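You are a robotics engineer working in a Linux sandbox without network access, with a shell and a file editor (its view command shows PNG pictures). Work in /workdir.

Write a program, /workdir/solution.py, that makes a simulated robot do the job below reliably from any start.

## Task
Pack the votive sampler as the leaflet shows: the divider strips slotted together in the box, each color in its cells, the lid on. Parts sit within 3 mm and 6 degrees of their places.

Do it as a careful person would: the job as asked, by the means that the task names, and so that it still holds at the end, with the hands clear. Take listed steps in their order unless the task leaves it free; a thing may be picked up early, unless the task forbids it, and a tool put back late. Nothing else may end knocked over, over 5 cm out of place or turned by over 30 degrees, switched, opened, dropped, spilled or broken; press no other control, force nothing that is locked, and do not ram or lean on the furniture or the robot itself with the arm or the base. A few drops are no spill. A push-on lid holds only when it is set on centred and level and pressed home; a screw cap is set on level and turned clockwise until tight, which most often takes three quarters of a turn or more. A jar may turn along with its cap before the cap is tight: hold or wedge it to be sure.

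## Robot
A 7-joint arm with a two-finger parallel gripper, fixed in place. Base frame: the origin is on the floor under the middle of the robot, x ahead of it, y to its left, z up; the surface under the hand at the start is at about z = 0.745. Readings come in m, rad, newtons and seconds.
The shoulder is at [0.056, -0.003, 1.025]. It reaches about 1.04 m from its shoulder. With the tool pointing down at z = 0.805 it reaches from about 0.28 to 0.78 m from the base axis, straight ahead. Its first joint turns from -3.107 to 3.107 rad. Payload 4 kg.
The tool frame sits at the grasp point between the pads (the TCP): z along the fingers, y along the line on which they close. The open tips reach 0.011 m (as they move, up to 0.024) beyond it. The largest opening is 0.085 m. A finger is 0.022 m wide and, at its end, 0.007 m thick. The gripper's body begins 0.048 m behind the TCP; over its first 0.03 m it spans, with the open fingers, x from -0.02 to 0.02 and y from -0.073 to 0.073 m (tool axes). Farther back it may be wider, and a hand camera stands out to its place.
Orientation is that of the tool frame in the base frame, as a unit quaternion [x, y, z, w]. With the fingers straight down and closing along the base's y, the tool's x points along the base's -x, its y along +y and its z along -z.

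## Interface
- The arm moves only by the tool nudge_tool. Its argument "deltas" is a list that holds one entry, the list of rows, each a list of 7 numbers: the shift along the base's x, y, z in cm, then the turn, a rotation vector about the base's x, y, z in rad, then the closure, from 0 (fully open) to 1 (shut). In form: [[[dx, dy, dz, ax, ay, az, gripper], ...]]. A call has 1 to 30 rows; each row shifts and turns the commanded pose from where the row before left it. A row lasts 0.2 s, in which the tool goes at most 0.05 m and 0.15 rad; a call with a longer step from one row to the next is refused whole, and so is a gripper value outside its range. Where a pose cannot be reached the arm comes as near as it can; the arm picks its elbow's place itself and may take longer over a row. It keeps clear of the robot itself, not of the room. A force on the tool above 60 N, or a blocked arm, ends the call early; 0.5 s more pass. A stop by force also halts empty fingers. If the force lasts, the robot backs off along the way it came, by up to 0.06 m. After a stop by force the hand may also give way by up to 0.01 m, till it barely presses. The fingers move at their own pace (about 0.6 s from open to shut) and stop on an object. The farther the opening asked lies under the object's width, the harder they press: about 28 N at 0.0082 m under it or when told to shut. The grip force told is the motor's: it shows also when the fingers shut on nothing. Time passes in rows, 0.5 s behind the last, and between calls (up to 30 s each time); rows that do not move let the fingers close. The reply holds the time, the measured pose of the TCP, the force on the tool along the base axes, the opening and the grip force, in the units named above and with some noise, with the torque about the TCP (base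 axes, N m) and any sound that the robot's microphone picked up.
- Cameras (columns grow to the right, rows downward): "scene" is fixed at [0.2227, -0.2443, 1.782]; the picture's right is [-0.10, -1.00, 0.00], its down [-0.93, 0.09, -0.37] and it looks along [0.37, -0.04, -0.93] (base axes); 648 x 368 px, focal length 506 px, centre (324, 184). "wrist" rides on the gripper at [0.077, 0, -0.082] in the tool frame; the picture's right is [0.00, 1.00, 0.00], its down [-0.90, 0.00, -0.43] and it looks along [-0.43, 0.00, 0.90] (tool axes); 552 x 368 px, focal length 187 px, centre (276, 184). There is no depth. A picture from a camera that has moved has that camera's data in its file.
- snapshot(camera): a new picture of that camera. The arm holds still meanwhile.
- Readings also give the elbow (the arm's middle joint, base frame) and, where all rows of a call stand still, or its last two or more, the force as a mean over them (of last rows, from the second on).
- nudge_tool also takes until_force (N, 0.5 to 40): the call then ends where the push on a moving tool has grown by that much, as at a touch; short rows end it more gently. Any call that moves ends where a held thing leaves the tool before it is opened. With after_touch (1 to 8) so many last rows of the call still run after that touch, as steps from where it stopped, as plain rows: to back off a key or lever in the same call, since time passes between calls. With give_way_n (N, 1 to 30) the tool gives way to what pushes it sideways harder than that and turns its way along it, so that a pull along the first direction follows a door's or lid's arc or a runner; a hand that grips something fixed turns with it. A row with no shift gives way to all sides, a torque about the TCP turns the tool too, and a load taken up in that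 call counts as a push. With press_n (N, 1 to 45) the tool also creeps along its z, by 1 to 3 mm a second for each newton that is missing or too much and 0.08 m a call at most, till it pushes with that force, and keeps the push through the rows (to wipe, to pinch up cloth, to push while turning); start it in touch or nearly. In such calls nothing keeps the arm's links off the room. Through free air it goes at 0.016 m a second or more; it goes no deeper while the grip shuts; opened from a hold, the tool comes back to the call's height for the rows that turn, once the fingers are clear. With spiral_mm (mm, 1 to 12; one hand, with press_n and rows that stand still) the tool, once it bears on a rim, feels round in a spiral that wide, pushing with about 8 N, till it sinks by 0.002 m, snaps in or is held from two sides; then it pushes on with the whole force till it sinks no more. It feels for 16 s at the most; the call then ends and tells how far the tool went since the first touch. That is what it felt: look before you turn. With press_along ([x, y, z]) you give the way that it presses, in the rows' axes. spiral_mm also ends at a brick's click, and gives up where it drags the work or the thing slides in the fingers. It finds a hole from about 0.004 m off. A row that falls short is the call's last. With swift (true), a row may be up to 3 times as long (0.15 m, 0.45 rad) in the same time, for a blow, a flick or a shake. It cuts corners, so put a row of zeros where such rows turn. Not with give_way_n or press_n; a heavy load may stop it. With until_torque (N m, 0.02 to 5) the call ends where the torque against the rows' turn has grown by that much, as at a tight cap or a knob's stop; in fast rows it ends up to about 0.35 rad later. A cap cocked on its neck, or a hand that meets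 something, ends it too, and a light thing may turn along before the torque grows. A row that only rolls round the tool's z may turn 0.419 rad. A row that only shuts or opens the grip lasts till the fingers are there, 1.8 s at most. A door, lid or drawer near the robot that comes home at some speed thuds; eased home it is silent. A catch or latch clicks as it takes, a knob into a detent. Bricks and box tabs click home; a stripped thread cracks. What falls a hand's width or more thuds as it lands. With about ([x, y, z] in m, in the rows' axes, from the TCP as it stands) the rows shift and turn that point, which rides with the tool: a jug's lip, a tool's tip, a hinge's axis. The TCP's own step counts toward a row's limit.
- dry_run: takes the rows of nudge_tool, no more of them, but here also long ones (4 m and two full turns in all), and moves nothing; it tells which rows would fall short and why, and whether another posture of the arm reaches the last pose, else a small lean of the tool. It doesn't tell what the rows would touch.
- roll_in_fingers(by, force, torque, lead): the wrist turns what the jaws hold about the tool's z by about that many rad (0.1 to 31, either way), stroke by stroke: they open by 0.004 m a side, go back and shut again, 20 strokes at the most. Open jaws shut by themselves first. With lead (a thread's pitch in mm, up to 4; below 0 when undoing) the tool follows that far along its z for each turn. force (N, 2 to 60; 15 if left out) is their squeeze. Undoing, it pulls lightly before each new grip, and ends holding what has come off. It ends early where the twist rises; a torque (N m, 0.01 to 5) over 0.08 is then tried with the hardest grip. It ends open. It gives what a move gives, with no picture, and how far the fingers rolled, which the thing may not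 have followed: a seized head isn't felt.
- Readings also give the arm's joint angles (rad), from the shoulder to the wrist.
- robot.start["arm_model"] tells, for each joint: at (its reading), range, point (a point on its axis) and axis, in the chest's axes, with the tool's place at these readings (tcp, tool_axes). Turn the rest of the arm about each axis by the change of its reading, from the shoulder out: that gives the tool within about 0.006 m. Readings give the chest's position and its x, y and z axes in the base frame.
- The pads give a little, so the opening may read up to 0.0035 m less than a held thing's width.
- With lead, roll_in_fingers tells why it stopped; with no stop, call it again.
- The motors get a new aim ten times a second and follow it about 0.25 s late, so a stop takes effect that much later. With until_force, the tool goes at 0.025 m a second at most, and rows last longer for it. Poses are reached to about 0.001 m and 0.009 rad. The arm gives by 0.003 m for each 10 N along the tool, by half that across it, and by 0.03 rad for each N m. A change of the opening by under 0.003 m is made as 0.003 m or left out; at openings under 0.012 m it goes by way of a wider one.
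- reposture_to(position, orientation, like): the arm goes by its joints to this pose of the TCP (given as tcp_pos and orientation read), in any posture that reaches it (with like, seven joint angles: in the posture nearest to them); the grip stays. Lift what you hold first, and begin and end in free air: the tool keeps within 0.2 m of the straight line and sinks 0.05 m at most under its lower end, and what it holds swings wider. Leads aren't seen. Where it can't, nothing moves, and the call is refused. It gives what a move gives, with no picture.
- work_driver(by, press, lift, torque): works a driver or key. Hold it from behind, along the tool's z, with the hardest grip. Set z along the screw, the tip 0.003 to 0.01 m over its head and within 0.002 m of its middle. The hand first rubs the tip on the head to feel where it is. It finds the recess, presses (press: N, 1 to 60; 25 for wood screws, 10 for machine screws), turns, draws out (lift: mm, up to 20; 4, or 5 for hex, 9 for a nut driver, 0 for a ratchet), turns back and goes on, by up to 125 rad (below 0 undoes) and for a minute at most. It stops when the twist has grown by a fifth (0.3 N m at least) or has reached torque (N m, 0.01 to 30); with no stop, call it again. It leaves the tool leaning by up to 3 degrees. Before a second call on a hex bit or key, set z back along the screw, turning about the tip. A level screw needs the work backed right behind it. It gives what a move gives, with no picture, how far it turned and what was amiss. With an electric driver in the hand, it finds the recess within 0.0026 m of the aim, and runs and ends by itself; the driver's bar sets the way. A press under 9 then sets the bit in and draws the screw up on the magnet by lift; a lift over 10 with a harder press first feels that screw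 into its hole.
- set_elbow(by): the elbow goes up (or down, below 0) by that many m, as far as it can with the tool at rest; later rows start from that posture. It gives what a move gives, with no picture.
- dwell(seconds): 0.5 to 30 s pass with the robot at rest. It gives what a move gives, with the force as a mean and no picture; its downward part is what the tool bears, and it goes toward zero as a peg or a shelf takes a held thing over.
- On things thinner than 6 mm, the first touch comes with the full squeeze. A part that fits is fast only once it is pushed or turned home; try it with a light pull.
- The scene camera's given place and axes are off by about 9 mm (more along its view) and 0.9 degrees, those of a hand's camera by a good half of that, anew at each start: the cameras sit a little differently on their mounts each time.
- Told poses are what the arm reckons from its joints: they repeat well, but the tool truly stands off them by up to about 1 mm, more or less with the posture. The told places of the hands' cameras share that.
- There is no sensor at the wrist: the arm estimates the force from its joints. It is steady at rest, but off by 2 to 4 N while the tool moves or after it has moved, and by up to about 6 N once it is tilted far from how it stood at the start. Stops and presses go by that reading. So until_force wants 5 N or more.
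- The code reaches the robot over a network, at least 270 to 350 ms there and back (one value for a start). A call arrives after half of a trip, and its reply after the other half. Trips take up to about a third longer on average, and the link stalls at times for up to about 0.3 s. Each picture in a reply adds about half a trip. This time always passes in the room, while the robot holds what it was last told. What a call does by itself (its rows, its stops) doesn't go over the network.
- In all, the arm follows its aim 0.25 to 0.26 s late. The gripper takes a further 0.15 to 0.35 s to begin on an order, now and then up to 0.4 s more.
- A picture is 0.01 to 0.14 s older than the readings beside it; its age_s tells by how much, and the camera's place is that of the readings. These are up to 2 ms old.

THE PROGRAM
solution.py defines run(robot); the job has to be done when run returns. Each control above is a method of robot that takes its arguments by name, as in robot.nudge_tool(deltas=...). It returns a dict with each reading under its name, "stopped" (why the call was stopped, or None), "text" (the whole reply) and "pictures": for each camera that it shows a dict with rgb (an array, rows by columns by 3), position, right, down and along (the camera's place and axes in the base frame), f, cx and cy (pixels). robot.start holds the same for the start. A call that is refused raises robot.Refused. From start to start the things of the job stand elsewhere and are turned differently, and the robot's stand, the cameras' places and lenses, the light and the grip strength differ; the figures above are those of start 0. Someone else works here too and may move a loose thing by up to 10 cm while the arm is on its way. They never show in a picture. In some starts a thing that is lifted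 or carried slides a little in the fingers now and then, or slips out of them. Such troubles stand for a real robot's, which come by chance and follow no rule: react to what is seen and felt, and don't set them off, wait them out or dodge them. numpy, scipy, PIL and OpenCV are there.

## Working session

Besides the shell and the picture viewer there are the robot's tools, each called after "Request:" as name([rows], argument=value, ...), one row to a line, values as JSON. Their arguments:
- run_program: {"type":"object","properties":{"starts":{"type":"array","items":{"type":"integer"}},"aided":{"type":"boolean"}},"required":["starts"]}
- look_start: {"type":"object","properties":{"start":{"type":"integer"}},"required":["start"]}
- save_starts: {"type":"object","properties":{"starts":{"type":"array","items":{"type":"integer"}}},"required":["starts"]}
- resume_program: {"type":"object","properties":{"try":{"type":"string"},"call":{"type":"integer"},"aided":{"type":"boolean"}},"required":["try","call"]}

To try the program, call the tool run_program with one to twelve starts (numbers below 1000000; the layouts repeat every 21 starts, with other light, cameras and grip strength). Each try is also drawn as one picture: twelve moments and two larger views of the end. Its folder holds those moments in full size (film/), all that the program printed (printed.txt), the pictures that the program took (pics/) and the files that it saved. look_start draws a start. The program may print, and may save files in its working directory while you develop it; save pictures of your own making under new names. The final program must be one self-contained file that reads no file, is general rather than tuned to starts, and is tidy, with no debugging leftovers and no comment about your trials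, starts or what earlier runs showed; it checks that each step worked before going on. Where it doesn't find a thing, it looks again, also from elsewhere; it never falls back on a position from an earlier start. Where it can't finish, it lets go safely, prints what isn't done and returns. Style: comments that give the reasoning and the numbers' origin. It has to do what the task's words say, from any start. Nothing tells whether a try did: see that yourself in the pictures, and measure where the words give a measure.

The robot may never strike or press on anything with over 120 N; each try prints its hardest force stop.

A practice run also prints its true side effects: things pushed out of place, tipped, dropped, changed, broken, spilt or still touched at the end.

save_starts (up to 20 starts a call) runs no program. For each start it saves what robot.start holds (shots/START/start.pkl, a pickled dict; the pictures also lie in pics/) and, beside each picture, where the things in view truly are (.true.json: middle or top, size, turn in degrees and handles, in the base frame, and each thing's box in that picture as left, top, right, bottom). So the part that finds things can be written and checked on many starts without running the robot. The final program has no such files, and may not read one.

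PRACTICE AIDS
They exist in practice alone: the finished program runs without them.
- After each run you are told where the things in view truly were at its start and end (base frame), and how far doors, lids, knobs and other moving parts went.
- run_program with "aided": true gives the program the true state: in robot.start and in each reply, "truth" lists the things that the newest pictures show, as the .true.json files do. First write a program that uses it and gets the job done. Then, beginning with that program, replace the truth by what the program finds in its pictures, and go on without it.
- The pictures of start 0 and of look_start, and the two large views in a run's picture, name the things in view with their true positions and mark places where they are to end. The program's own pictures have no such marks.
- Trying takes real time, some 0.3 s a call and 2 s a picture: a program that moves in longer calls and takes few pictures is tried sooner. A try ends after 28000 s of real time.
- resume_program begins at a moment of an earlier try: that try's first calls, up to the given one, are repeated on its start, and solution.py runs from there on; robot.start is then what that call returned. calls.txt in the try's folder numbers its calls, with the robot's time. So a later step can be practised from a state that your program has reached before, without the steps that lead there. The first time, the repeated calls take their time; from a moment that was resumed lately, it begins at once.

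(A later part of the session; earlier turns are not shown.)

Request:
run_program(starts=[113,114,115,116,117,118,119,120,121,122,123,124], aided=false)

```text
start 113: the program ran to its end; ended at 676 s after 400 calls; force stops 0; side effects: none; picture: runs/019_start113/film.png
truly, at the start (base frame, m): brown divider strip middle [0.615, -0.028, 0.768], turned 0.0 degrees; white divider strip middle [0.615, -0.061, 0.768], turned 0.0 degrees; brown divider strip middle [0.615, -0.094, 0.768], turned 0.0 degrees; white divider strip middle [0.615, -0.127, 0.768], turned 0.0 degrees; pink votive middle [0.547, 0.28, 0.779], turned -62.0 degrees; pink votive middle [0.726, 0.035, 0.779], turned 92.0 degrees; pink votive middle [0.392, 0.402, 0.77], turned -142.0 degrees; green votive middle [0.537, 0.44, 0.779], turned 60.0 degrees; green votive middle [0.641, 0.24, 0.779], turned 169.0 degrees; green votive middle [0.659, 0.467, 0.779], turned -14.0 degrees; purple votive middle [0.586, 0.367, 0.779], turned 106.0 degrees; purple votive middle [0.718, 0.132, 0.779], turned -170.0 degrees; purple votive middle [0.69, 0.3, 0.779], turned -90.0 degrees; window lid middle [0.613, -0.336, 0.794], turned 126.0 degrees; sampler box middle [0.58, 0.09, 0.771], turned -90.0 degrees; sampler packing board middle [0.625, 0.09, 0.754], turned -90.0 degrees
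truly, at the end (base frame, m): brown divider strip middle [0.606, 0.089, 0.772], turned 90.0 degrees; white divider strip middle [0.581, 0.114, 0.772], turned -1.0 degrees; brown divider strip middle [0.556, 0.09, 0.772], turned 90.0 degrees; white divider strip middle [0.581, 0.065, 0.772], turned 0.0 degrees; pink votive middle [0.582, 0.09, 0.783], turned -48.0 degrees; pink votive middle [0.631, 0.14, 0.783], turned 127.0 degrees; pink votive middle [0.531, 0.04, 0.783], turned -152.0 degrees; green votive middle [0.581, 0.041, 0.783], turned 56.0 degrees; green votive middle [0.532, 0.14, 0.783], turned -174.0 degrees; green votive middle [0.632, 0.089, 0.783], turned -7.0 degrees; purple votive middle [0.532, 0.09, 0.783], turned 110.0 degrees; purple votive middle [0.582, 0.14, 0.783], turned -143.0 degrees; purple votive middle [0.631, 0.039, 0.783], turned -72.0 degrees; window lid middle [0.582, 0.09, 0.798], turned 180.0 degrees; sampler box middle [0.581, 0.09, 0.771], turned -90.0 degrees; sampler packing board middle [0.625, 0.09, 0.754], turned -90.0 degrees
The sampler is packed.

start 114: the program ran to its end; ended at 869 s after 494 calls; force stops 0; side effects: none; picture: runs/019_start114/film.png
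truly, at the start (base frame, m): brown divider strip middle [0.615, -0.228, 0.768], turned 0.0 degrees; white divider strip middle [0.615, -0.261, 0.768], turned 0.0 degrees; brown divider strip middle [0.615, -0.294, 0.768], turned 0.0 degrees; white divider strip middle [0.615, -0.327, 0.768], turned 0.0 degrees; pink votive middle [0.5, 0.076, 0.779], turned 23.0 degrees; pink votive middle [0.736, -0.031, 0.779], turned -39.0 degrees; pink votive middle [0.629, 0.268, 0.779], turned -45.0 degrees; green votive middle [0.434, 0.186, 0.765], turned -87.0 degrees; green votive middle [0.702, -0.164, 0.779], turned -102.0 degrees; green votive middle [0.81, 0.18, 0.765], turned 90.0 degrees; purple votive middle [0.411, -0.104, 0.77], turned -145.0 degrees; purple votive middle [0.713, 0.109, 0.779], turned 80.0 degrees; purple votive middle [0.623, 0.104, 0.779], turned 3.0 degrees; window lid middle [0.582, -0.503, 0.794], turned -5.0 degrees; sampler box middle [0.58, -0.11, 0.771], turned -90.0 degrees; sampler packing board middle [0.625, -0.11, 0.754], turned -90.0 degrees
truly, at the end (base frame, m): brown divider strip middle [0.605, -0.11, 0.772], turned 90.0 degrees; white divider strip middle [0.58, -0.085, 0.772], turned 0.0 degrees; brown divider strip middle [0.555, -0.11, 0.772], turned 90.0 degrees; white divider strip middle [0.579, -0.135, 0.772], turned 0.0 degrees; pink votive middle [0.5, 0.076, 0.779], turned 23.0 degrees; pink votive middle [0.631, -0.06, 0.783], turned -76.0 degrees; pink votive middle [0.579, -0.111, 0.783], turned -111.0 degrees; green votive middle [0.434, 0.186, 0.765], turned -87.0 degrees; green votive middle [0.63, -0.111, 0.783], turned -132.0 degrees; green votive middle [0.666, -0.001, 0.774], turned 60.0 degrees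; purple votive middle [0.411, -0.104, 0.77], turned -145.0 degrees; purple votive middle [0.63, -0.16, 0.783], turned 25.0 degrees; purple votive middle [0.58, -0.061, 0.783], turned -47.0 degrees; window lid middle [0.582, -0.503, 0.794], turned -5.0 degrees; sampler packing board middle [0.625, -0.11, 0.754], turned -90.0 degrees; votive sampler leaflet middle [0.882, -0.094, 0.878], turned -90.0 degrees
fill 319 it slipped out of the fingers
fill 340 a green votive cannot be gripped
fill 376 a green votive cannot be gripped
fill 417 a green votive cannot be gripped
fill 456 a green votive cannot be gripped
fill 491 a green votive cannot be gripped
Not done, as a green votive cannot be gripped: 0 strips, 4 votives and the lid are not in their places.

start 115: the program ran to its end; ended at 840 s after 480 calls; force stops 0; side effects: none; picture: runs/019_start115/film.png
truly, at the start (base frame, m): brown divider strip middle [0.665, -0.278, 0.768], turned 0.0 degrees; white divider strip middle [0.665, -0.311, 0.768], turned 0.0 degrees; brown divider strip middle [0.665, -0.344, 0.768], turned 0.0 degrees; white divider strip middle [0.665, -0.377, 0.768], turned 0.0 degrees; pink votive middle [0.405, -0.021, 0.77], turned -98.0 degrees; pink votive middle [0.753, -0.181, 0.779], turned -38.0 degrees; pink votive middle [0.487, 0.116, 0.765], turned 97.0 degrees; green votive middle [0.597, 0.017, 0.779], turned -176.0 degrees; green votive middle [0.788, -0.079, 0.779], turned -172.0 degrees; green votive middle [0.735, 0.224, 0.779], turned -100.0 degrees; purple votive middle [0.661, 0.178, 0.779], turned -129.0 degrees; purple votive middle [0.671, 0.017, 0.779], turned -138.0 degrees; purple votive middle [0.74, 0.05, 0.779], turned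 -90.0 degrees; window lid middle [0.612, -0.531, 0.794], turned 79.0 degrees
truly, at the end (base frame, m): brown divider strip middle [0.657, -0.161, 0.772], turned 90.0 degrees; white divider strip middle [0.632, -0.136, 0.772], turned 0.0 degrees; brown divider strip middle [0.607, -0.161, 0.772], turned 90.0 degrees; white divider strip middle [0.631, -0.186, 0.772], turned 0.0 degrees; pink votive middle [0.632, -0.161, 0.783], turned -142.0 degrees; pink votive middle [0.683, -0.111, 0.783], turned -64.0 degrees; pink votive middle [0.583, -0.212, 0.783], turned -72.0 degrees; green votive middle [0.583, -0.112, 0.783], turned 144.0 degrees; green votive middle [0.682, -0.161, 0.783], turned 84.0 degrees; green votive middle [0.633, -0.212, 0.783], turned -163.0 degrees; purple votive middle [0.633, -0.111, 0.783], turned 175.0 degrees; purple votive middle [0.582, -0.162, 0.783], turned 176.0 degrees; purple votive middle [0.682, -0.211, 0.783], turned -140.0 degrees; window lid middle [0.632, -0.162, 0.798], turned 90.0 degrees; sampler box middle [0.632, -0.161, 0.771], turned -90.0 degrees; sampler packing board middle [0.675, -0.16, 0.754], turned -90.0 degrees
fill 126 the votive was moved
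The sampler is packed.

start 116: the program ran to its end; ended at 110 s after 90 calls; force stops 0; side effects: none; picture: runs/019_start116/film.png
truly, at the start (base frame, m): brown divider strip middle [0.615, -0.228, 0.768], turned 0.0 degrees; white divider strip middle [0.615, -0.261, 0.768], turned 0.0 degrees; brown divider strip middle [0.615, -0.294, 0.768], turned 0.0 degrees; white divider strip middle [0.615, -0.327, 0.768], turned 0.0 degrees; pink votive middle [0.492, 0.022, 0.779], turned 145.0 degrees; pink votive middle [0.588, 0.113, 0.779], turned -173.0 degrees; pink votive middle [0.589, 0.232, 0.779], turned -65.0 degrees; green votive middle [0.44, 0.102, 0.77], turned 100.0 degrees; green votive middle [0.728, -0.046, 0.779], turned 21.0 degrees; green votive middle [0.748, 0.205, 0.779], turned -5.0 degrees; purple votive middle [0.516, 0.237, 0.779], turned -83.0 degrees; purple votive middle [0.74, 0.027, 0.779], turned 43.0 degrees; purple votive middle [0.666, 0.086, 0.779], turned -66.0 degrees; window lid middle [0.547, -0.506, 0.792], turned 28.0 degrees; sampler box middle [0.58, -0.11, 0.771], turned -90.0 degrees; sampler packing board middle [0.625, -0.11, 0.754], turned -90.0 degrees
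truly, at the end (base frame, m): brown divider strip middle [0.615, -0.228, 0.768], turned 0.0 degrees; white divider strip middle [0.615, -0.261, 0.768], turned 0.0 degrees; brown divider strip middle [0.615, -0.294, 0.768], turned 0.0 degrees; white divider strip middle [0.615, -0.327, 0.768], turned 0.0 degrees; pink votive middle [0.492, 0.022, 0.779], turned 145.0 degrees; pink votive middle [0.588, 0.113, 0.779], turned -173.0 degrees; pink votive middle [0.589, 0.232, 0.779], turned -65.0 degrees; green votive middle [0.44, 0.102, 0.77], turned 100.0 degrees; green votive middle [0.728, -0.046, 0.779], turned 21.0 degrees; green votive middle [0.748, 0.205, 0.779], turned -5.0 degrees; purple votive middle [0.516, 0.237, 0.779], turned -83.0 degrees; purple votive middle [0.74, 0.027, 0.779], turned 43.0 degrees; purple votive middle [0.666, 0.086, 0.779], turned -66.0 degrees; window lid middle [0.547, -0.506, 0.792], turned 28.0 degrees; sampler box middle [0.58, -0.11, 0.771], turned -90.0 degrees; sampler packing board middle [0.625, -0.11, 0.754], turned -90.0 degrees
start 37 a pose was out of reach
survey 47 a pose was out of reach
survey 57 a pose was out of reach
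survey 67 a pose was out of reach
survey 77 a pose was out of reach
survey 87 a pose was out of reach
Not done, as a pose was out of reach: 4 strips, 9 votives and the lid are not in their places.

start 117: the program ran to its end; ended at 717 s after 409 calls; force stops 0; side effects: none; picture: runs/019_start117/film.png
truly, at the start (base frame, m): brown divider strip middle [0.615, -0.378, 0.768], turned 0.0 degrees; white divider strip middle [0.615, -0.411, 0.768], turned 0.0 degrees; brown divider strip middle [0.615, -0.444, 0.768], turned 0.0 degrees; white divider strip middle [0.615, -0.477, 0.768], turned 0.0 degrees; pink votive middle [0.544, 0.041, 0.779], turned 97.0 degrees; pink votive middle [0.661, -0.048, 0.779], turned -15.0 degrees; pink votive middle [0.462, 0.094, 0.773], turned -133.0 degrees; green votive middle [0.628, 0.089, 0.779], turned 139.0 degrees; green votive middle [0.725, -0.309, 0.779], turned -46.0 degrees; green votive middle [0.757, 0.049, 0.779], turned 17.0 degrees; purple votive middle [0.38, 0.006, 0.77], turned 46.0 degrees; purple votive middle [0.615, -0.125, 0.779], turned -90.0 degrees; purple votive middle [0.733, -0.109, 0.779], turned -143.0 degrees; window lid middle [0.597, -0.625, 0.794], turned 51.0 degrees; sampler box middle [0.58, -0.26, 0.771], turned -90.0 degrees; sampler packing board middle [0.625, -0.26, 0.754], turned -90.0 degrees
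truly, at the end (base frame, m): brown divider strip middle [0.606, -0.26, 0.772], turned 90.0 degrees; white divider strip middle [0.581, -0.236, 0.772], turned 0.0 degrees; brown divider strip middle [0.556, -0.26, 0.772], turned 90.0 degrees; white divider strip middle [0.58, -0.285, 0.772], turned 0.0 degrees; pink votive middle [0.581, -0.26, 0.783], turned 48.0 degrees; pink votive middle [0.631, -0.211, 0.783], turned -49.0 degrees; pink votive middle [0.533, -0.31, 0.783], turned -178.0 degrees; green votive middle [0.532, -0.211, 0.783], turned 93.0 degrees; green votive middle [0.631, -0.26, 0.783], turned -71.0 degrees; green votive middle [0.581, -0.311, 0.783], turned -34.0 degrees; purple votive middle [0.531, -0.26, 0.783], turned 0.0 degrees; purple votive middle [0.582, -0.211, 0.783], turned -118.0 degrees; purple votive middle [0.631, -0.311, 0.783], turned -180.0 degrees; window lid middle [0.58, -0.26, 0.798], turned 90.0 degrees; sampler box middle [0.581, -0.26, 0.771], turned -90.0 degrees; sampler packing board middle [0.625, -0.26, 0.754], turned -90.0 degrees
The sampler is packed.

start 118: the program ran to its end; ended at 790 s after 473 calls; force stops 0; side effects: none; picture: runs/019_start118/film.png
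truly, at the start (base frame, m): brown divider strip middle [0.665, -0.278, 0.768], turned 0.0 degrees; white divider strip middle [0.665, -0.311, 0.768], turned 0.0 degrees; brown divider strip middle [0.665, -0.344, 0.768], turned 0.0 degrees; white divider strip middle [0.665, -0.377, 0.768], turned 0.0 degrees; pink votive middle [0.661, 0.123, 0.779], turned -54.0 degrees; pink votive middle [0.665, 0.05, 0.779], turned -90.0 degrees; pink votive middle [0.438, 0.163, 0.77], turned -141.0 degrees; green votive middle [0.479, 0.05, 0.765], turned 82.0 degrees; green votive middle [0.787, -0.085, 0.779], turned -90.0 degrees; green votive middle [0.702, 0.219, 0.779], turned 105.0 degrees; purple votive middle [0.47, -0.156, 0.77], turned 12.0 degrees; purple votive middle [0.789, -0.176, 0.779], turned 132.0 degrees; purple votive middle [0.791, 0.035, 0.779], turned 103.0 degrees; window lid middle [0.637, -0.579, 0.794], turned 45.0 degrees
truly, at the end (base frame, m): brown divider strip middle [0.655, -0.16, 0.772], turned 90.0 degrees; white divider strip middle [0.63, -0.135, 0.772], turned 0.0 degrees; brown divider strip middle [0.605, -0.16, 0.772], turned 90.0 degrees; white divider strip middle [0.63, -0.186, 0.772], turned 0.0 degrees; pink votive middle [0.681, -0.111, 0.783], turned -103.0 degrees; pink votive middle [0.63, -0.16, 0.783], turned -141.0 degrees; pink votive middle [0.58, -0.211, 0.783], turned 150.0 degrees; green votive middle [0.581, -0.111, 0.783], turned 150.0 degrees; green votive middle [0.679, -0.162, 0.783], turned -127.0 degrees; green votive middle [0.63, -0.21, 0.783], turned 39.0 degrees; purple votive middle [0.58, -0.16, 0.783], turned -14.0 degrees; purple votive middle [0.68, -0.211, 0.783], turned 101.0 degrees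; purple votive middle [0.63, -0.11, 0.783], turned 62.0 degrees; window lid middle [0.63, -0.161, 0.798], turned 90.0 degrees; sampler box middle [0.63, -0.16, 0.771], turned -90.0 degrees; sampler packing board middle [0.675, -0.16, 0.754], turned -90.0 degrees
fill 209 the votive was moved
The sampler is packed.

start 119: the program ran to its end; ended at 850 s after 488 calls; force stops 0; side effects: none; picture: runs/019_start119/film.png
truly, at the start (base frame, m): brown divider strip middle [0.615, -0.228, 0.768], turned 0.0 degrees; white divider strip middle [0.615, -0.261, 0.768], turned 0.0 degrees; brown divider strip middle [0.615, -0.294, 0.768], turned 0.0 degrees; white divider strip middle [0.615, -0.327, 0.768], turned 0.0 degrees; pink votive middle [0.46, 0.066, 0.77], turned 4.0 degrees; pink votive middle [0.725, -0.058, 0.779], turned 60.0 degrees; pink votive middle [0.607, 0.148, 0.779], turned 120.0 degrees; green votive middle [0.53, 0.147, 0.779], turned 131.0 degrees; green votive middle [0.69, 0.025, 0.779], turned -90.0 degrees; green votive middle [0.818, 0.21, 0.765], turned -82.0 degrees; purple votive middle [0.613, 0.255, 0.779], turned 126.0 degrees; purple votive middle [0.622, 0.043, 0.779], turned -180.0 degrees; purple votive middle [0.69, 0.1, 0.779], turned -90.0 degrees; window lid middle [0.591, -0.485, 0.794], turned 174.0 degrees; sampler box middle [0.58, -0.11, 0.771], turned -90.0 degrees; sampler packing board middle [0.625, -0.11, 0.754], turned -90.0 degrees
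truly, at the end (base frame, m): brown divider strip middle [0.605, -0.111, 0.772], turned 90.0 degrees; white divider strip middle [0.58, -0.086, 0.772], turned -1.0 degrees; brown divider strip middle [0.555, -0.111, 0.772], turned 90.0 degrees; white divider strip middle [0.58, -0.135, 0.772], turned 0.0 degrees; pink votive middle [0.531, -0.161, 0.783], turned -52.0 degrees; pink votive middle [0.63, -0.061, 0.783], turned 25.0 degrees; pink votive middle [0.581, -0.11, 0.783], turned 59.0 degrees; green votive middle [0.58, -0.161, 0.783], turned 71.0 degrees; green votive middle [0.63, -0.11, 0.783], turned -138.0 degrees; green votive middle [0.531, -0.06, 0.783], turned -48.0 degrees; purple votive middle [0.581, -0.06, 0.783], turned 61.0 degrees; purple votive middle [0.53, -0.11, 0.783], turned 129.0 degrees; purple votive middle [0.631, -0.16, 0.783], turned -144.0 degrees; window lid middle [0.58, -0.11, 0.798], turned 180.0 degrees; sampler box middle [0.58, -0.11, 0.771], turned -90.0 degrees; sampler packing board middle [0.625, -0.11, 0.754], turned -90.0 degrees
place_strip 119 it slipped out of the fingers
The sampler is packed.

start 120: the program ran to its end; ended at 728 s after 404 calls; force stops 0; side effects: none; picture: runs/019_start120/film.png
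truly, at the start (base frame, m): brown divider strip middle [0.665, -0.228, 0.768], turned 0.0 degrees; white divider strip middle [0.665, -0.261, 0.768], turned 0.0 degrees; brown divider strip middle [0.665, -0.294, 0.768], turned 0.0 degrees; white divider strip middle [0.665, -0.327, 0.768], turned 0.0 degrees; pink votive middle [0.656, 0.238, 0.779], turned -137.0 degrees; pink votive middle [0.637, 0.082, 0.779], turned 4.0 degrees; pink votive middle [0.572, 0.273, 0.779], turned -98.0 degrees; green votive middle [0.559, 0.089, 0.779], turned 48.0 degrees; green votive middle [0.78, -0.14, 0.779], turned 115.0 degrees; green votive middle [0.773, 0.181, 0.779], turned -91.0 degrees; purple votive middle [0.368, 0.143, 0.77], turned -33.0 degrees; purple votive middle [0.665, 0.025, 0.779], turned -90.0 degrees; purple votive middle [0.74, 0.1, 0.779], turned -90.0 degrees; window lid middle [0.624, -0.527, 0.794], turned -111.0 degrees
truly, at the end (base frame, m): brown divider strip middle [0.656, -0.11, 0.772], turned 90.0 degrees; white divider strip middle [0.631, -0.085, 0.772], turned 0.0 degrees; brown divider strip middle [0.606, -0.11, 0.772], turned 90.0 degrees; white divider strip middle [0.631, -0.135, 0.772], turned 0.0 degrees; pink votive middle [0.681, -0.061, 0.783], turned 164.0 degrees; pink votive middle [0.632, -0.11, 0.783], turned -51.0 degrees; pink votive middle [0.582, -0.16, 0.783], turned -164.0 degrees; green votive middle [0.581, -0.061, 0.783], turned 0.0 degrees; green votive middle [0.633, -0.16, 0.783], turned 82.0 degrees; green votive middle [0.682, -0.11, 0.783], turned -150.0 degrees; purple votive middle [0.582, -0.111, 0.783], turned -105.0 degrees; purple votive middle [0.632, -0.061, 0.783], turned -119.0 degrees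; purple votive middle [0.681, -0.16, 0.783], turned -144.0 degrees; window lid middle [0.632, -0.11, 0.798], turned -90.0 degrees; sampler box middle [0.631, -0.11, 0.771], turned -90.0 degrees; sampler packing board middle [0.675, -0.11, 0.754], turned -90.0 degrees
The sampler is packed.

start 121: the program ran to its end; ended at 515 s after 244 calls; force stops 0; side effects: none; picture: runs/019_start121/film.png
truly, at the start (base frame, m): brown divider strip middle [0.665, -0.278, 0.768], turned 0.0 degrees; white divider strip middle [0.665, -0.311, 0.768], turned 0.0 degrees; brown divider strip middle [0.665, -0.344, 0.768], turned 0.0 degrees; white divider strip middle [0.665, -0.377, 0.768], turned 0.0 degrees; pink votive middle [0.552, -0.298, 0.779], turned -83.0 degrees; pink votive middle [0.754, -0.015, 0.779], turned 61.0 degrees; pink votive middle [0.638, 0.217, 0.779], turned 109.0 degrees; green votive middle [0.429, -0.104, 0.77], turned -163.0 degrees; green votive middle [0.746, -0.1, 0.779], turned 177.0 degrees; green votive middle [0.863, 0.179, 0.765], turned -99.0 degrees; purple votive middle [0.561, 0.037, 0.779], turned 124.0 degrees; purple votive middle [0.665, -0.025, 0.779], turned -90.0 degrees; purple votive middle [0.682, 0.048, 0.779], turned -72.0 degrees; window lid middle [0.675, -0.572, 0.794], turned 109.0 degrees; sampler box middle [0.63, -0.16, 0.771], turned -90.0 degrees; sampler packing board middle [0.675, -0.16, 0.754], turned -90.0 degrees
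truly, at the end (base frame, m): brown divider strip middle [0.662, -0.291, 0.764], turned 0.0 degrees; white divider strip middle [0.665, -0.311, 0.768], turned 0.0 degrees; brown divider strip middle [0.655, -0.161, 0.772], turned 90.0 degrees; white divider strip middle [0.665, -0.377, 0.768], turned 0.0 degrees; pink votive middle [0.552, -0.298, 0.779], turned -83.0 degrees; pink votive middle [0.754, -0.015, 0.779], turned 61.0 degrees; pink votive middle [0.638, 0.217, 0.779], turned 109.0 degrees; green votive middle [0.429, -0.104, 0.77], turned -163.0 degrees; green votive middle [0.746, -0.1, 0.779], turned 177.0 degrees; green votive middle [0.863, 0.179, 0.765], turned -99.0 degrees; purple votive middle [0.561, 0.037, 0.779], turned 124.0 degrees; purple votive middle [0.665, -0.025, 0.779], turned -90.0 degrees; purple votive middle [0.682, 0.048, 0.779], turned -72.0 degrees; window lid middle [0.675, -0.572, 0.794], turned 109.0 degrees; sampler box middle [0.63, -0.16, 0.771], turned -90.0 degrees; sampler packing board middle [0.675, -0.16, 0.754], turned -90.0 degrees
place_strip 34 it slipped out of the fingers
place_strip 84 no brown strip was found
place_strip 116 no brown strip was found
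place_strip 147 no brown strip was found
place_strip 178 no brown strip was found
place_strip 210 no brown strip was found
place_strip 241 no brown strip was found
Not done, as no brown strip was found: 3 strips, 9 votives and the lid are not in their places.

start 122: the program ran to its end; ended at 753 s after 435 calls; force stops 0; side effects: none; picture: runs/019_start122/film.png
truly, at the start (base frame, m): brown divider strip middle [0.615, -0.278, 0.768], turned 0.0 degrees; white divider strip middle [0.615, -0.311, 0.768], turned 0.0 degrees; brown divider strip middle [0.615, -0.344, 0.768], turned 0.0 degrees; white divider strip middle [0.615, -0.377, 0.768], turned 0.0 degrees; pink votive middle [0.442, 0.088, 0.77], turned 91.0 degrees; pink votive middle [0.665, 0.035, 0.779], turned -95.0 degrees; pink votive middle [0.569, 0.138, 0.779], turned 53.0 degrees; green votive middle [0.648, 0.098, 0.779], turned -79.0 degrees; green votive middle [0.714, -0.145, 0.779], turned 2.0 degrees; green votive middle [0.701, 0.175, 0.779], turned 117.0 degrees; purple votive middle [0.344, 0.051, 0.77], turned 127.0 degrees; purple votive middle [0.615, -0.025, 0.779], turned -90.0 degrees; purple votive middle [0.729, 0.037, 0.779], turned -169.0 degrees; window lid middle [0.606, -0.559, 0.794], turned -101.0 degrees
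truly, at the end (base frame, m): brown divider strip middle [0.606, -0.161, 0.772], turned 90.0 degrees; white divider strip middle [0.581, -0.136, 0.772], turned 0.0 degrees; brown divider strip middle [0.556, -0.161, 0.772], turned 90.0 degrees; white divider strip middle [0.581, -0.186, 0.772], turned 0.0 degrees; pink votive middle [0.532, -0.211, 0.783], turned 34.0 degrees; pink votive middle [0.631, -0.111, 0.783], turned -153.0 degrees; pink votive middle [0.583, -0.161, 0.783], turned -7.0 degrees; green votive middle [0.533, -0.11, 0.783], turned -127.0 degrees; green votive middle [0.631, -0.162, 0.783], turned -31.0 degrees; green votive middle [0.581, -0.212, 0.783], turned 56.0 degrees; purple votive middle [0.532, -0.161, 0.783], turned -34.0 degrees; purple votive middle [0.581, -0.111, 0.783], turned -126.0 degrees; purple votive middle [0.632, -0.211, 0.783], turned 143.0 degrees; window lid middle [0.582, -0.16, 0.798], turned -90.0 degrees; sampler box middle [0.581, -0.161, 0.771], turned -90.0 degrees; sampler packing board middle [0.625, -0.16, 0.754], turned -90.0 degrees
The sampler is packed.

start 123: the program ran to its end; ended at 674 s after 402 calls; force stops 0; side effects: none; picture: runs/019_start123/film.png
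truly, at the start (base frame, m): brown divider strip middle [0.665, -0.178, 0.768], turned 0.0 degrees; white divider strip middle [0.665, -0.211, 0.768], turned 0.0 degrees; brown divider strip middle [0.665, -0.244, 0.768], turned 0.0 degrees; white divider strip middle [0.665, -0.277, 0.768], turned 0.0 degrees; pink votive middle [0.697, 0.202, 0.779], turned 69.0 degrees; pink votive middle [0.759, 0.055, 0.779], turned 57.0 degrees; pink votive middle [0.662, 0.314, 0.779], turned 123.0 degrees; green votive middle [0.447, 0.036, 0.77], turned -102.0 degrees; green votive middle [0.789, -0.147, 0.779], turned 132.0 degrees; green votive middle [0.814, 0.207, 0.779], turned 103.0 degrees; purple votive middle [0.559, 0.276, 0.779], turned -43.0 degrees; purple votive middle [0.778, -0.06, 0.779], turned 16.0 degrees; purple votive middle [0.672, 0.086, 0.779], turned -179.0 degrees; window lid middle [0.686, -0.459, 0.794], turned -142.0 degrees; sampler box middle [0.63, -0.06, 0.771], turned -90.0 degrees; sampler packing board middle [0.675, -0.06, 0.754], turned -90.0 degrees
truly, at the end (base frame, m): brown divider strip middle [0.656, -0.061, 0.772], turned 90.0 degrees; white divider strip middle [0.631, -0.035, 0.772], turned 0.0 degrees; brown divider strip middle [0.606, -0.06, 0.772], turned 90.0 degrees; white divider strip middle [0.631, -0.086, 0.772], turned 0.0 degrees; pink votive middle [0.582, -0.111, 0.783], turned 6.0 degrees; pink votive middle [0.682, -0.01, 0.783], turned 14.0 degrees; pink votive middle [0.633, -0.061, 0.783], turned 51.0 degrees; green votive middle [0.582, -0.01, 0.783], turned -146.0 degrees; green votive middle [0.63, -0.109, 0.783], turned -173.0 degrees; green votive middle [0.682, -0.059, 0.783], turned 42.0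 degrees; purple votive middle [0.582, -0.06, 0.783], turned -117.0 degrees; purple votive middle [0.681, -0.11, 0.783], turned -24.0 degrees; purple votive middle [0.632, -0.011, 0.783], turned 133.0 degrees; window lid middle [0.632, -0.061, 0.798], turned -90.0 degrees; sampler box middle [0.631, -0.06, 0.771], turned -90.0 degrees; sampler packing board middle [0.675, -0.06, 0.754], turned -90.0 degrees
The sampler is packed.

start 124: the program ran to its end; ended at 681 s after 395 calls; force stops 0; side effects: none; picture: runs/019_start124/film.png
truly, at the start (base frame, m): brown divider strip middle [0.665, -0.278, 0.768], turned 0.0 degrees; white divider strip middle [0.665, -0.311, 0.768], turned 0.0 degrees; brown divider strip middle [0.665, -0.344, 0.768], turned 0.0 degrees; white divider strip middle [0.665, -0.377, 0.768], turned 0.0 degrees; pink votive middle [0.469, 0.067, 0.77], turned -32.0 degrees; pink votive middle [0.676, 0.058, 0.779], turned 42.0 degrees; pink votive middle [0.676, 0.202, 0.779], turned 140.0 degrees; green votive middle [0.563, 0.029, 0.779], turned -31.0 degrees; green votive middle [0.786, -0.057, 0.779], turned -60.0 degrees; green votive middle [0.762, 0.141, 0.779], turned -117.0 degrees; purple votive middle [0.599, 0.168, 0.779], turned -1.0 degrees; purple votive middle [0.665, -0.025, 0.779], turned -90.0 degrees; purple votive middle [0.794, 0.064, 0.779], turned -102.0 degrees; window lid middle [0.686, -0.537, 0.794], turned -150.0 degrees
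truly, at the end (base frame, m): brown divider strip middle [0.656, -0.161, 0.772], turned 90.0 degrees; white divider strip middle [0.631, -0.136, 0.772], turned 0.0 degrees; brown divider strip middle [0.605, -0.161, 0.772], turned 90.0 degrees; white divider strip middle [0.63, -0.186, 0.772], turned 0.0 degrees; pink votive middle [0.581, -0.212, 0.783], turned -88.0 degrees; pink votive middle [0.631, -0.162, 0.783], turned -8.0 degrees; pink votive middle [0.681, -0.112, 0.783], turned 81.0 degrees; green votive middle [0.582, -0.112, 0.783], turned -73.0 degrees; green votive middle [0.681, -0.162, 0.783], turned -101.0 degrees; green votive middle [0.63, -0.212, 0.783], turned -173.0 degrees; purple votive middle [0.582, -0.163, 0.783], turned -64.0 degrees; purple votive middle [0.631, -0.112, 0.783], turned -126.0 degrees; purple votive middle [0.681, -0.213, 0.783], turned -153.0 degrees; window lid middle [0.631, -0.162, 0.798], turned -90.0 degrees; sampler box middle [0.631, -0.162, 0.771], turned -90.0 degrees; sampler packing board middle [0.675, -0.16, 0.754], turned -90.0 degrees
The sampler is packed.
```

```bash
cd /workdir && cat at.sh lg.sh; head -90 runs/019_start116/dev.log | cut -c1-200
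```

```text
#!/bin/bash
# at.sh RUN call before after
f=$(ls /workdir/runs/$1*/dev.log | head -1); n=$(grep -n "#$2 " $f | head -1 | cut -d: -f1)
sed -n "$((n-$3)),$((n+$4))p" $f | sed -E 's/^ +//; s/ M \[.*\] gap/ gap/; s/ t=[0-9.]+//; s/nudge //; s/STOP.*/STOP/' | grep -v '^move' | cut -c1-${W:-160}
#!/bin/bash
# compact log: lg.sh RUN [from] [to]
grep -n -v -E '^\s*(move|#[0-9]+ nudge)' /workdir/runs/$1*/dev.log | sed -E 's/: +/: /' | awk -F: -v a=${2:-0} -v b=${3:-99999} '$1>=a && $1<=b' | cut -c1-170
> start  False
  #1 nudge 2  t=1.9 H[455.9 -65.5 1053.8|-180.2 -0.1 -0.1] F [0. 0. 0.] M [ 0.    0.02 -0.06] gap 0.0 22.2 J [118, -46, 79, 92, 45, 96, 143] 
  move H[500.0 -100.0 1018.0|0.0 25.0 0.0]
  #2 nudge 26  t=4.3 H[407.2 -102.3 1042.8|-131.9 6.7 0.3] F [0.6 1.  0.7] M [-0.22  0.17  0.09] gap 0.0 22.4 J [121, -61, 61, 97, 55, 118, 175] 
  #3 look v0 overview
  < spot_box v0 [ 0.3648 -0.148 1.1194] 0.3 = T[562.8 -106.0 788.0|0.0 0.0 0.0]
  #4 nudge 2  t=6.6 H[407.2 -102.2 1042.8|-132.0 6.8 0.3] F [0.6 1.  0.8] M [-0.23  0.16  0.08] gap 0.0 22.4 J [121, -61, 61, 97, 55, 118, 175] 
  move H[502.8 -406.0 978.0|0.0 25.0 0.0]
  #5 nudge 19  t=7.6 H[407.1 -102.2 1041.8|-132.0 6.8 0.4] F [0.5 1.  0.7] M [-0.25  0.32  0.08] gap 0.0 22.9 J [121, -61, 61, 98, 55, 117, 175] 
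  #6 look v1 overview
  move H[502.8 144.0 978.0|0.0 25.0 0.0]
  #7 nudge 19  t=9.2 H[405.6 -100.5 1040.5|-131.2 6.4 0.5] F [0.  0.  0.9] M [ 0.18  0.02 -0.09] gap 0.0 22.8 J [121, -61, 61, 98, 55, 117, 175] 
  #8 look v2 overview
  move H[489.4 -96.9 884.6|-11.9 20.0 -0.0]
  #9 nudge 17  t=10.8 H[405.5 -99.9 1039.5|-130.6 6.6 0.5] F [0.3 0.2 0.6] M [ 0.08  0.26 -0.17] gap 0.0 22.9 J [121, -61, 61, 98, 55, 117, 176] 
  #10 nudge 2  t=12.8 H[405.5 -99.9 1039.5|-130.6 6.6 0.5] F [0.4 0.  0.6] M [ 0.09  0.27 -0.17] gap 85.2 0.1 J [121, -61, 61, 98, 55, 117, 176] 
  #11 set_e   t=14.0 H[405.5 -99.9 1039.5|-130.6 6.6 0.5] F [0.4 0.  0.6] M [ 0.1   0.28 -0.16] gap 85.2 0.1 J [121, -61, 61, 98, 55, 117, 176] 
  move H[499.1 -92.6 833.1|-11.9 25.0 0.0]
  #12 nudge 18  t=15.1 H[404.7 -100.5 1038.7|-130.6 6.6 0.5] F [1.1 0.5 0.4] M [ 0.06  0.39 -0.09] gap 85.2 0.1 J [121, -61, 61, 99, 55, 117, 176] 
  #13 look v3 start
  #14 set_e   t=16.7 H[404.7 -100.5 1038.7|-130.6 6.6 0.5] F [1.1 0.4 0.4] M [ 0.06  0.39 -0.1 ] gap 85.2 0.1 J [121, -61, 61, 99, 55, 117, 176] 
  move H[560.6 -171.1 833.1|88.1 25.0 0.0]
  #15 nudge 30  t=17.8 H[404.7 -100.4 1037.6|-130.1 6.6 0.5] F [1.2 0.5 0.7] M [-0.01  0.28 -0.15] gap 85.2 0.1 J [121, -62, 60, 99, 55, 118, 176] 
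  #16 look v4 start
  #17 set_e   t=19.5 H[404.8 -100.4 1037.6|-130.1 6.6 0.5] F [1.2 0.6 0.7] M [-0.02  0.28 -0.15] gap 85.2 0.1 J [121, -62, 61, 99, 55, 118, 176] 
  move H[561.2 -153.0 858.0|88.1 0.0 0.0]
  #18 nudge 29  t=20.5 H[405.0 -99.0 1036.8|-129.9 6.6 0.8] F [0.4 0.6 0.9] M [-0.03  0.2  -0.01] gap 85.2 0.0 J [121, -62, 61, 99, 55, 117, 175] 
  #19 look v5 start
  #20 set_e   t=22.2 H[405.0 -99.0 1036.6|-129.9 6.6 0.8] F [0.4 0.7 0.9] M [-0.04  0.19  0.  ] gap 85.2 0.0 J [121, -62, 61, 99, 55, 117, 175] 
  move H[516.8 -96.3 858.0|-11.9 0.0 0.0]
  #21 nudge 16  t=23.3 H[404.9 -98.8 1035.4|-129.4 6.6 0.8] F [0.8 1.2 1.4] M [-0.12  0.41 -0.09] gap 85.2 0.0 J [121, -62, 60, 100, 56, 117, 176] 
  #22 look v6 start
  #23 set_e   t=25.0 H[404.9 -98.9 1035.4|-129.4 6.6 0.8] F [0.7 1.2 1.5] M [-0.13  0.4  -0.1 ] gap 85.2 0.1 J [121, -62, 60, 100, 56, 117, 176] 
  move H[580.3 -62.4 858.0|-111.9 0.0 0.0]
  #24 nudge 7  t=26.0 H[414.5 -96.3 1024.9|-128.9 6.1 0.8] F [-0.7  0.8  1.8] M [-0.11 -0.06 -0.08] gap 85.2 0.0 J [123, -64, 61, 100, 58, 118, 175] 
  #25 look v7 start
  #26 set_e   t=27.7 H[414.5 -96.4 1025.1|-128.9 6.1 0.9] F [-0.7  0.8  1.8] M [-0.1  -0.05 -0.08] gap 85.2 0.0 J [123, -64, 61, 100, 58, 117, 175] 
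  move H[587.1 -45.6 833.1|-111.9 25.0 0.0]
  #27 nudge 7  t=28.7 H[421.6 -94.7 1015.1|-128.5 6.7 1.2] F [-0.4 -0.1  1.5] M [-0.04  0.01 -0.15] gap 85.2 0.0 J [124, -65, 62, 100, 59, 117, 176] 
  #28 look v8 start
  move H[489.4 -96.9 884.6|-11.9 20.0 -0.0]
  #29 nudge 17  t=30.3 H[420.6 -93.8 1014.3|-128.0 6.7 1.4] F [-0.3 -0.1  1.7] M [-0.04  0.23 -0.04] gap 85.2 0.1 J [124, -65, 62, 100, 59, 117, 176] 
  < calibrate (v3,v4,v5,v6,v7,v8,v0,v1,v2) T[562.8 -106.0 788.0|0.0 0.0 0.0] = T[578.8 -107.3 776.5|-0.2 0.0 0.0]
  < find_lid v0  = T[541.2 -501.4 806.5|27.7 -2.3 1.8]
  < find_strips v0 T[578.8 -107.3 776.5|-0.2 0.0 0.0] = ((white,T[613.8 -325.5 770.5|-0.1 0.0 0.0]),(brown,T[612.8 -292.3 770.5|-0.1 0.0 0.0]),(brown,T[614.0 -227.0 770.5|0.1 0.0 0.0]),(white,T[612.4 
  < find_lid v1  = T[541.4 -501.3 807.3|27.7 -2.2 1.7]
  < find_strips v1 T[578.8 -107.3 776.5|-0.2 0.0 0.0] = ((white,T[614.6 -325.9 770.5|-0.1 0.0 0.0]),(brown,T[613.0 -292.7 770.5|-0.1 0.0 0.0]),(brown,T[614.4 -227.2 770.5|0.2 0.0 0.0]),(white,T[613.3 
  < find_lid v2  = T[540.8 -500.9 807.5|27.6 -2.2 1.9]
  < find_strips v2 T[578.8 -107.3 776.5|-0.2 0.0 0.0] = ((white,T[613.6 -325.8 770.5|-0.1 0.0 0.0]),(brown,T[613.3 -292.7 770.5|-0.1 0.0 0.0]),(white,T[613.8 -260.1 770.5|-0.2 0.0 0.0]),(brown,T[614.5
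  > survey 
    move H[420.6 -93.8 1014.3|-128.0 6.7 1.4]
    #30 nudge 1  t=37.1 H[420.6 -94.0 1014.3|-128.0 6.7 1.4] F [-0.3 -0.1  1.8] M [-0.04  0.22 -0.04] gap 85.2 0.1 J [124, -65, 62, 100, 59, 117, 176] 
    #31 nudge 2  t=39.5 H[420.6 -93.9 1014.3|-128.0 6.7 1.4] F [-0.3 -0.1  1.8] M [-0.03  0.21 -0.05] gap 0.0 22.3 J [124, -65, 62, 100, 59, 117, 176] 
    #32 set_e   t=40.7 H[420.6 -93.9 1014.3|-128.0 6.7 1.4] F [-0.3 -0.1  1.7] M [-0.04  0.23 -0.05] gap 0.0 22.2 J [124, -65, 62, 100, 59, 117, 176] 
    move H[518.8 -107.1 966.5|-0.0 25.0 0.0]
    #33 nudge 19  t=41.8 H[420.0 -94.9 1014.3|-128.0 6.7 1.4] F [-0.2  0.4  1.4] M [-0.03  0.22 -0.04] gap 0.0 22.1 J [124, -65, 62, 100, 59, 117, 176] 
    #34 set_e   t=42.9 H[420.0 -94.8 1014.3|-128.0 6.7 1.4] F [-0.2  0.4  1.4] M [-0.03  0.22 -0.05] gap 0.0 22.3 J [124, -65, 62, 100, 59, 117, 176] 
    move H[518.8 -107.1 966.5|-0.0 25.0 0.0]
    #35 nudge 19  t=44.0 H[418.9 -93.7 1013.3|-127.5 6.9 1.7] F [-0.5  0.7  1.7] M [-0.15  0.17 -0.37] gap 0.0 22.5 J [124, -65, 61, 101, 59, 118, 175] 
    move H[518.8 -107.1 966.5|-0.0 25.0 0.0]
    #36 nudge 19  t=45.0 H[419.1 -93.9 1012.2|-127.5 6.8 1.8] F [-0.5  0.9  2. ] M [-0.03  0.24 -0.31] gap 0.0 22.1 J [124, -65, 61, 101, 59, 117, 175] 
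    move H[518.8 -107.1 966.5|-0.0 25.0 0.0]
    #37 nudge 19  t=46.1 H[417.5 -93.7 1012.3|-127.0 6.8 1.8] F [-0.2  1.   1.3] M [-0.07  0.19 -0.19] gap 0.0 22.8 J [124, -65, 61, 102, 59, 117, 175] 
    ! survey Retry('a pose was out of reach')
  ! start Retry('a pose was out of reach')
> let_go 
  #38 nudge 2  t=47.7 H[417.6 -93.7 1012.3|-127.0 6.9 1.7] F [-0.2  1.   1.3] M [-0.06  0.19 -0.19] gap 10.0 0.1 J [124, -65, 61, 102, 59, 117, 175] 
  move H[417.5 -93.7 1052.3|-127.0 6.8 1.8]
  #39 nudge 4  t=49.0 H[416.4 -91.6 1020.8|-127.0 6.9 1.7] F [-0.3  0.7 -0.3] M [-0.14  0.16 -0.09] gap 10.0 0.0 J [124, -65, 60, 101, 58, 118, 175] 
> survey  thorough=False
  move H[416.4 -91.6 1020.8|-127.0 6.9 1.7]
  #40 nudge 1  t=50.0 H[416.3 -91.6 1020.7|-127.0 6.9 1.7] F [-0.3  0.8 -0.3] M [-0.14  0.15 -0.08] gap 10.0 0.1 J [124, -65, 60, 101, 58, 118, 175] 
  #41 nudge 2  t=51.7 H[416.4 -91.6 1020.8|-127.5 6.9 1.7] F [-0.2  0.5 -0.5] M [-0.11  0.12 -0.11] gap 0.0 22.7 J [124, -65, 61, 101, 58, 118, 175] 
  #42 set_e   t=52.9 H[416.4 -91.6 1020.7|-127.5 6.9 1.7] F [-0.2  0.4 -0.5] M [-0.1   0.12 -0.12] gap 0.0 22.4 J [124, -65, 61, 101, 58, 118, 175] 
  move H[518.8 -107.1 966.5|-0.0 25.0 0.0]
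  #43 nudge 19  t=53.9 H[416.3 -91.5 1020.7|-127.1 6.9 2.2] F [0. 1. 0.] M [-0.18  0.32  0.01] gap 0.0 22.2 J [125, -64, 61, 101, 59, 118, 175] 
  #44 set_e   t=55.0 H[416.3 -91.6 1020.7|-127.1 7.0 2.2] F [0. 1. 0.] M [-0.18  0.32  0.01] gap 0.0 23.0 J [125, -64, 61, 101, 59, 118, 175] 
  move H[518.8 -107.1 966.5|-0.0 25.0 0.0]
  #45 nudge 19  t=56.1 H[415.6 -90.8 1019.7|-127.1 7.0 2.2] F [0.  1.4 0.6] M [-0.07  0.21 -0.15] gap 0.0 22.4 J [125, -64, 61, 101, 59, 118, 175] 
  move H[518.8 -107.1 966.5|-0.0 25.0 0.0]
  #46 nudge 19  t=57.1 H[415.2 -91.0 1019.0|-126.6 6.9 2.2] F [0.  1.6 0.9] M [-0.14  0.21  0.06] gap 0.0 22.6 J [124, -65, 60, 102, 59, 118, 175] 
  move H[518.8 -107.1 966.5|-0.0 25.0 0.0]
  #47 nudge 19  t=58.2 H[414.6 -90.1 1018.2|-126.1 7.0 2.2] F [0.5 1.4 0.3] M [ 0.09  0.3  -0.21] gap 0.0 22.9 J [125, -65, 60, 102, 59, 118, 175] 
  ! survey Retry('a pose was out of reach')
> let_go 
  #48 nudge 2  t=59.9 H[414.6 -90.1 1018.1|-126.1 7.0 2.2] F [0.5 1.5 0.4] M [ 0.07  0.29 -0.21] gap 10.0 0.0 J [125, -65, 60, 102, 59, 118, 175] 
  move H[414.6 -90.1 1058.2|-126.1 7.0 2.2]
  #49 nudge 4  t=60.9 H[414.3 -89.3 1022.4|-126.6 7.0 2.5] F [ 0.5  1.1 -1. ] M [-0.21  0.25 -0.18] gap 10.0 0.1 J [125, -64, 60, 102, 58, 118, 175] 
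> survey  thorough=True
  move H[414.3 -89.3 1022.4|-126.6 7.0 2.5]
```

```bash
cd /workdir && ./at.sh 019_start114 319 32 62 | cut -c1-190
```

```text
< carry = greenT[609.0 189.0 776.7|19.1 0.0 0.0]
> fill  (1,2)
> inspect  greenT[609.0 189.0 776.7|19.1 0.0 0.0]
#304 2  H[598.6 186.0 829.1|19.3 60.2 -0.3] F [-2.7  2.9 -6. ] gap 84.9 0.1 J [12, 50, -10, 134, -3, -64, 9] 
#305 5  H[557.7 171.1 839.9|18.9 25.2 -0.1] F [-0.4  0.9 -1.4] gap 84.9 0.1 J [22, 32, 5, 115, -16, 8, 16] 
#306 1  H[557.7 170.9 839.4|19.0 25.0 -0.1] F [-0.4  0.8 -1.4] gap 84.9 0.1 J [22, 32, 5, 115, -16, 8, 16] 
#307 1  H[556.2 171.5 839.6|18.7 24.9 0.4] F [-1.6  0.9 -1.5] gap 84.9 0.0 J [21, 32, 4, 115, -17, 9, 16] 
#308 look v56 look_at
#309 2  H[556.5 171.4 839.7|18.7 24.9 0.4] F [-1.9  1.2 -1.5] gap 84.9 0.0 J [21, 32, 4, 115, -17, 9, 16] 
#310 16  H[596.0 159.7 862.1|115.1 -4.8 0.1] F [ 0.   0.5 -0.2] gap 84.9 0.0 J [11, 44, -16, 78, 18, 60, 84] 
#311 look v57 look_at
< fit_votive (v56,v57) green [0.6088 0.1886 0.7767] = (greenT[608.8 188.6 776.7|0.0 0.0 0.0],0.9462)
< inspect = greenT[608.8 188.6 776.7|0.0 0.0 0.0]
> carry  greenT[608.8 188.6 776.7|0.0 0.0 0.0] graspH[608.8 188.6 803.1|19.0 0.0 0.0] gap 60 toH[579.7 -160.1 810.3|-45.2 0.0 0.0] (1,2)
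#312 2  H[596.1 159.7 862.3|115.0 -4.9 0.0] F [0.4 0.4 0. ] gap 60.0 0.0 J [11, 44, -16, 78, 18, 60, 84] 
#313 13  H[608.3 188.6 838.2|18.8 -0.2 0.0] F [0.3 0.9 0. ] gap 60.0 0.0 J [22, 47, 6, 73, -5, 59, 3] 
#314 look v58 approach
< fit (v58) T[608.8 188.6 776.7|0.0 0.0 0.0] marks = (T[609.0 189.0 776.7|0.0 0.0 0.0],0.9077)
> take  H[608.8 188.6 803.1|19.0 0.0 0.0] 0.042 [[0.6267 0.1886 0.7531] [0.6264 0.1917 0.7531] [0.6256 0.1947 0.7531] [0.6243 0.1976 0.753
#315 4 10 H[608.1 188.6 802.8|18.9 -0.2 0.0] F [ 2.6 -0.4  1. ] gap 60.0 0.1 J [22, 50, 5, 75, -5, 55, 4] 
#316 2  H[608.4 188.5 803.5|18.9 -0.1 0.1] F [ 2.1 -0.1  1.2] gap 41.6 29.5 J [22, 50, 5, 75, -5, 55, 4] 
#317 2  H[609.1 188.7 818.9|18.9 -0.1 0.1] F [-1.3  0.1 -1.2] gap 41.6 29.4 J [22, 49, 5, 74, -5, 57, 3] 
#318 3  H[608.5 188.7 893.2|18.9 -0.2 0.0] F [ 1.  -0.2 -1.2] gap 41.6 29.5 J [22, 44, 6, 69, -4, 67, 3] 
#319 13  H[615.8 -39.1 893.8|-21.8 -0.1 0.5] F [-0.3 -1.8 -1.6] gap 17.3 2.5 J [5, 41, 16, 76, -12, 64, -8] STOP
! carry Retry('it slipped out of the fingers')
! fill Retry('it slipped out of the fingers')
> let_go 
#320 2  H[615.7 -39.6 893.9|-21.9 -0.1 0.4] F [ 0.2  2.1 -3.4] gap 26.9 0.1 J [4, 41, 16, 76, -12, 64, -8] 
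#321 4  H[615.2 -38.8 932.7|-21.9 -0.1 0.4] F [ 0.2  0.4 -0.4] gap 26.9 0.1 J [5, 39, 17, 73, -12, 70, -9] 
> survey  thorough=False
#322 1  H[615.3 -38.8 932.9|-21.9 -0.1 0.4] F [ 0.3  0.4 -0.4] gap 26.9 0.1 J [5, 39, 17, 73, -12, 70, -9] 
#323 2  H[615.3 -38.8 932.9|-21.9 -0.1 0.4] F [ 0.2  0.4 -0.3] gap 0.0 24.7 J [5, 39, 17, 73, -12, 70, -9] 
#324 6  H[519.7 -109.5 977.6|-0.2 25.0 -0.1] F [ 0.5  0.5 -1.9] gap 0.0 24.1 J [-12, 12, 8, 113, -18, 33, 32] 
#325 look v59 overview
< fit (v59) T[579.9 -110.1 787.1|-0.2 0.0 0.0] box_marks = (T[580.0 -109.9 787.1|-0.3 0.0 0.0],0.9947)
< find_lid v59  = T[581.8 -501.2 815.1|-4.8 0.4 0.1]
#326 8  H[519.7 -409.9 976.6|-0.2 24.8 0.2] F [-0.8  3.1 -2.2] gap 0.0 23.9 J [-47, 34, 7, 78, -28, 56, 66] 
#327 1  H[518.9 -409.2 976.6|0.2 24.8 -0.1] F [-0.8  1.1 -2.2] gap 0.0 23.6 J [-47, 34, 7, 78, -28, 56, 66] 
#328 1  H[518.2 -410.5 977.3|0.2 24.8 -0.1] F [-1.   1.5 -3.3] gap 0.0 23.9 J [-48, 34, 7, 78, -28, 56, 66] 
#329 look v60 overview
< find_lid v60  = T[582.4 -503.1 813.1|-4.8 0.1 -0.6]
#330 16  H[520.7 140.0 977.4|-0.3 25.4 -0.3] F [ 0.5  1.4 -1.8] gap 0.0 23.7 J [41, 14, 22, 111, 8, 32, -27] 
#331 look v61 overview
< find_lid v61  = None
> fill  (1,2)
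> inspect  greenT[665.6 -0.4 773.5|-30.4 88.6 0.0]
#332 2  H[521.2 139.7 977.3|-0.3 25.3 -0.2] F [ 1.   1.3 -1.2] gap 85.1 0.0 J [41, 14, 22, 111, 8, 32, -27] 
#333 6  H[611.3 0.2 837.4|-0.0 25.4 0.1] F [ 0.1  2.6 -1.4] gap 85.1 0.1 J [1, 34, 1, 110, -5, 10, 5] 
#334 1  H[611.2 0.3 837.4|-0.0 25.4 0.1] F [ 0.1  2.7 -1.4] gap 85.1 0.1 J [1, 34, 1, 110, -5, 10, 5] 
#335 1  H[610.3 -1.0 837.4|0.2 25.1 -0.3] F [-0.7  2.  -2.5] gap 85.1 0.1 J [1, 34, 2, 110, -5, 11, 5] 
#336 look v62 look_at
#337 2  H[610.2 -0.7 837.2|0.2 25.1 -0.3] F [-0.8  2.1 -2.5] gap 85.1 0.0 J [1, 34, 2, 110, -5, 11, 5] 
#338 10  H[692.2 -4.5 843.8|-35.2 -15.1 -0.3] F [0.2 0.7 2.5] gap 85.1 0.1 J [-1, 68, 13, 30, -19, 96, -27] 
#339 1  H[692.3 -4.8 843.8|-35.1 -15.1 -0.2] F [0.3 0.7 1.7] gap 85.1 0.1 J [-1, 67, 13, 30, -19, 96, -27] 
#340 look v63 look_at
< fit_votive (v62,v63) green [ 0.6663 -0.0004 0.7735] = (greenT[666.1 -0.3 773.5|-29.9 88.6 0.0],0.8985)
< inspect = greenT[666.1 -0.3 773.5|-29.9 88.6 0.0]
! fill Retry('a green votive cannot be gripped')
> let_go 
#341 2  H[692.3 -4.8 843.7|-35.1 -15.1 -0.2] F [0.3 0.6 1.7] gap 85.1 0.0 J [-1, 68, 13, 30, -19, 96, -27] 
#342 4  H[691.4 -5.5 883.6|-35.1 -15.1 -0.2] F [ 0.1 -1.7  0.6] gap 85.1 0.1 J [-2, 66, 13, 26, -19, 102, -28] 
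> survey  thorough=True
#343 1  H[692.1 -6.0 906.3|-35.1 -15.1 -0.2] F [-0.8  0.1  0.7] gap 85.1 0.0 J [-2, 67, 13, 21, -19, 106, -29] 
#344 2  H[691.6 -5.5 906.7|-35.1 -15.1 -0.2] F [0.5 1.  1.9] gap 0.0 24.0 J [-2, 66, 13, 21, -19, 106, -29] 
#345 10  H[519.7 -109.7 976.5|-0.2 25.1 -0.3] F [ 0.7  2.6 -3.3] gap 0.0 24.7 J [-15, 12, 4, 113, -16, 32, 30] 
#346 look v64 overview
< fit (v64) T[580.0 -109.9 787.1|-0.3 0.0 0.0] box_marks = (T[580.1 -110.0 787.1|-0.1 0.0 0.0],0.9735)
< find_lid v64  = T[581.9 -501.1 815.2|-4.8 0.5 0.1]
#347 8  H[518.9 -409.1 977.5|0.1 25.2 0.1] F [-2.1  0.4 -3.1] gap 0.0 24.3 J [-50, 34, 3, 78, -27, 55, 65] 
```

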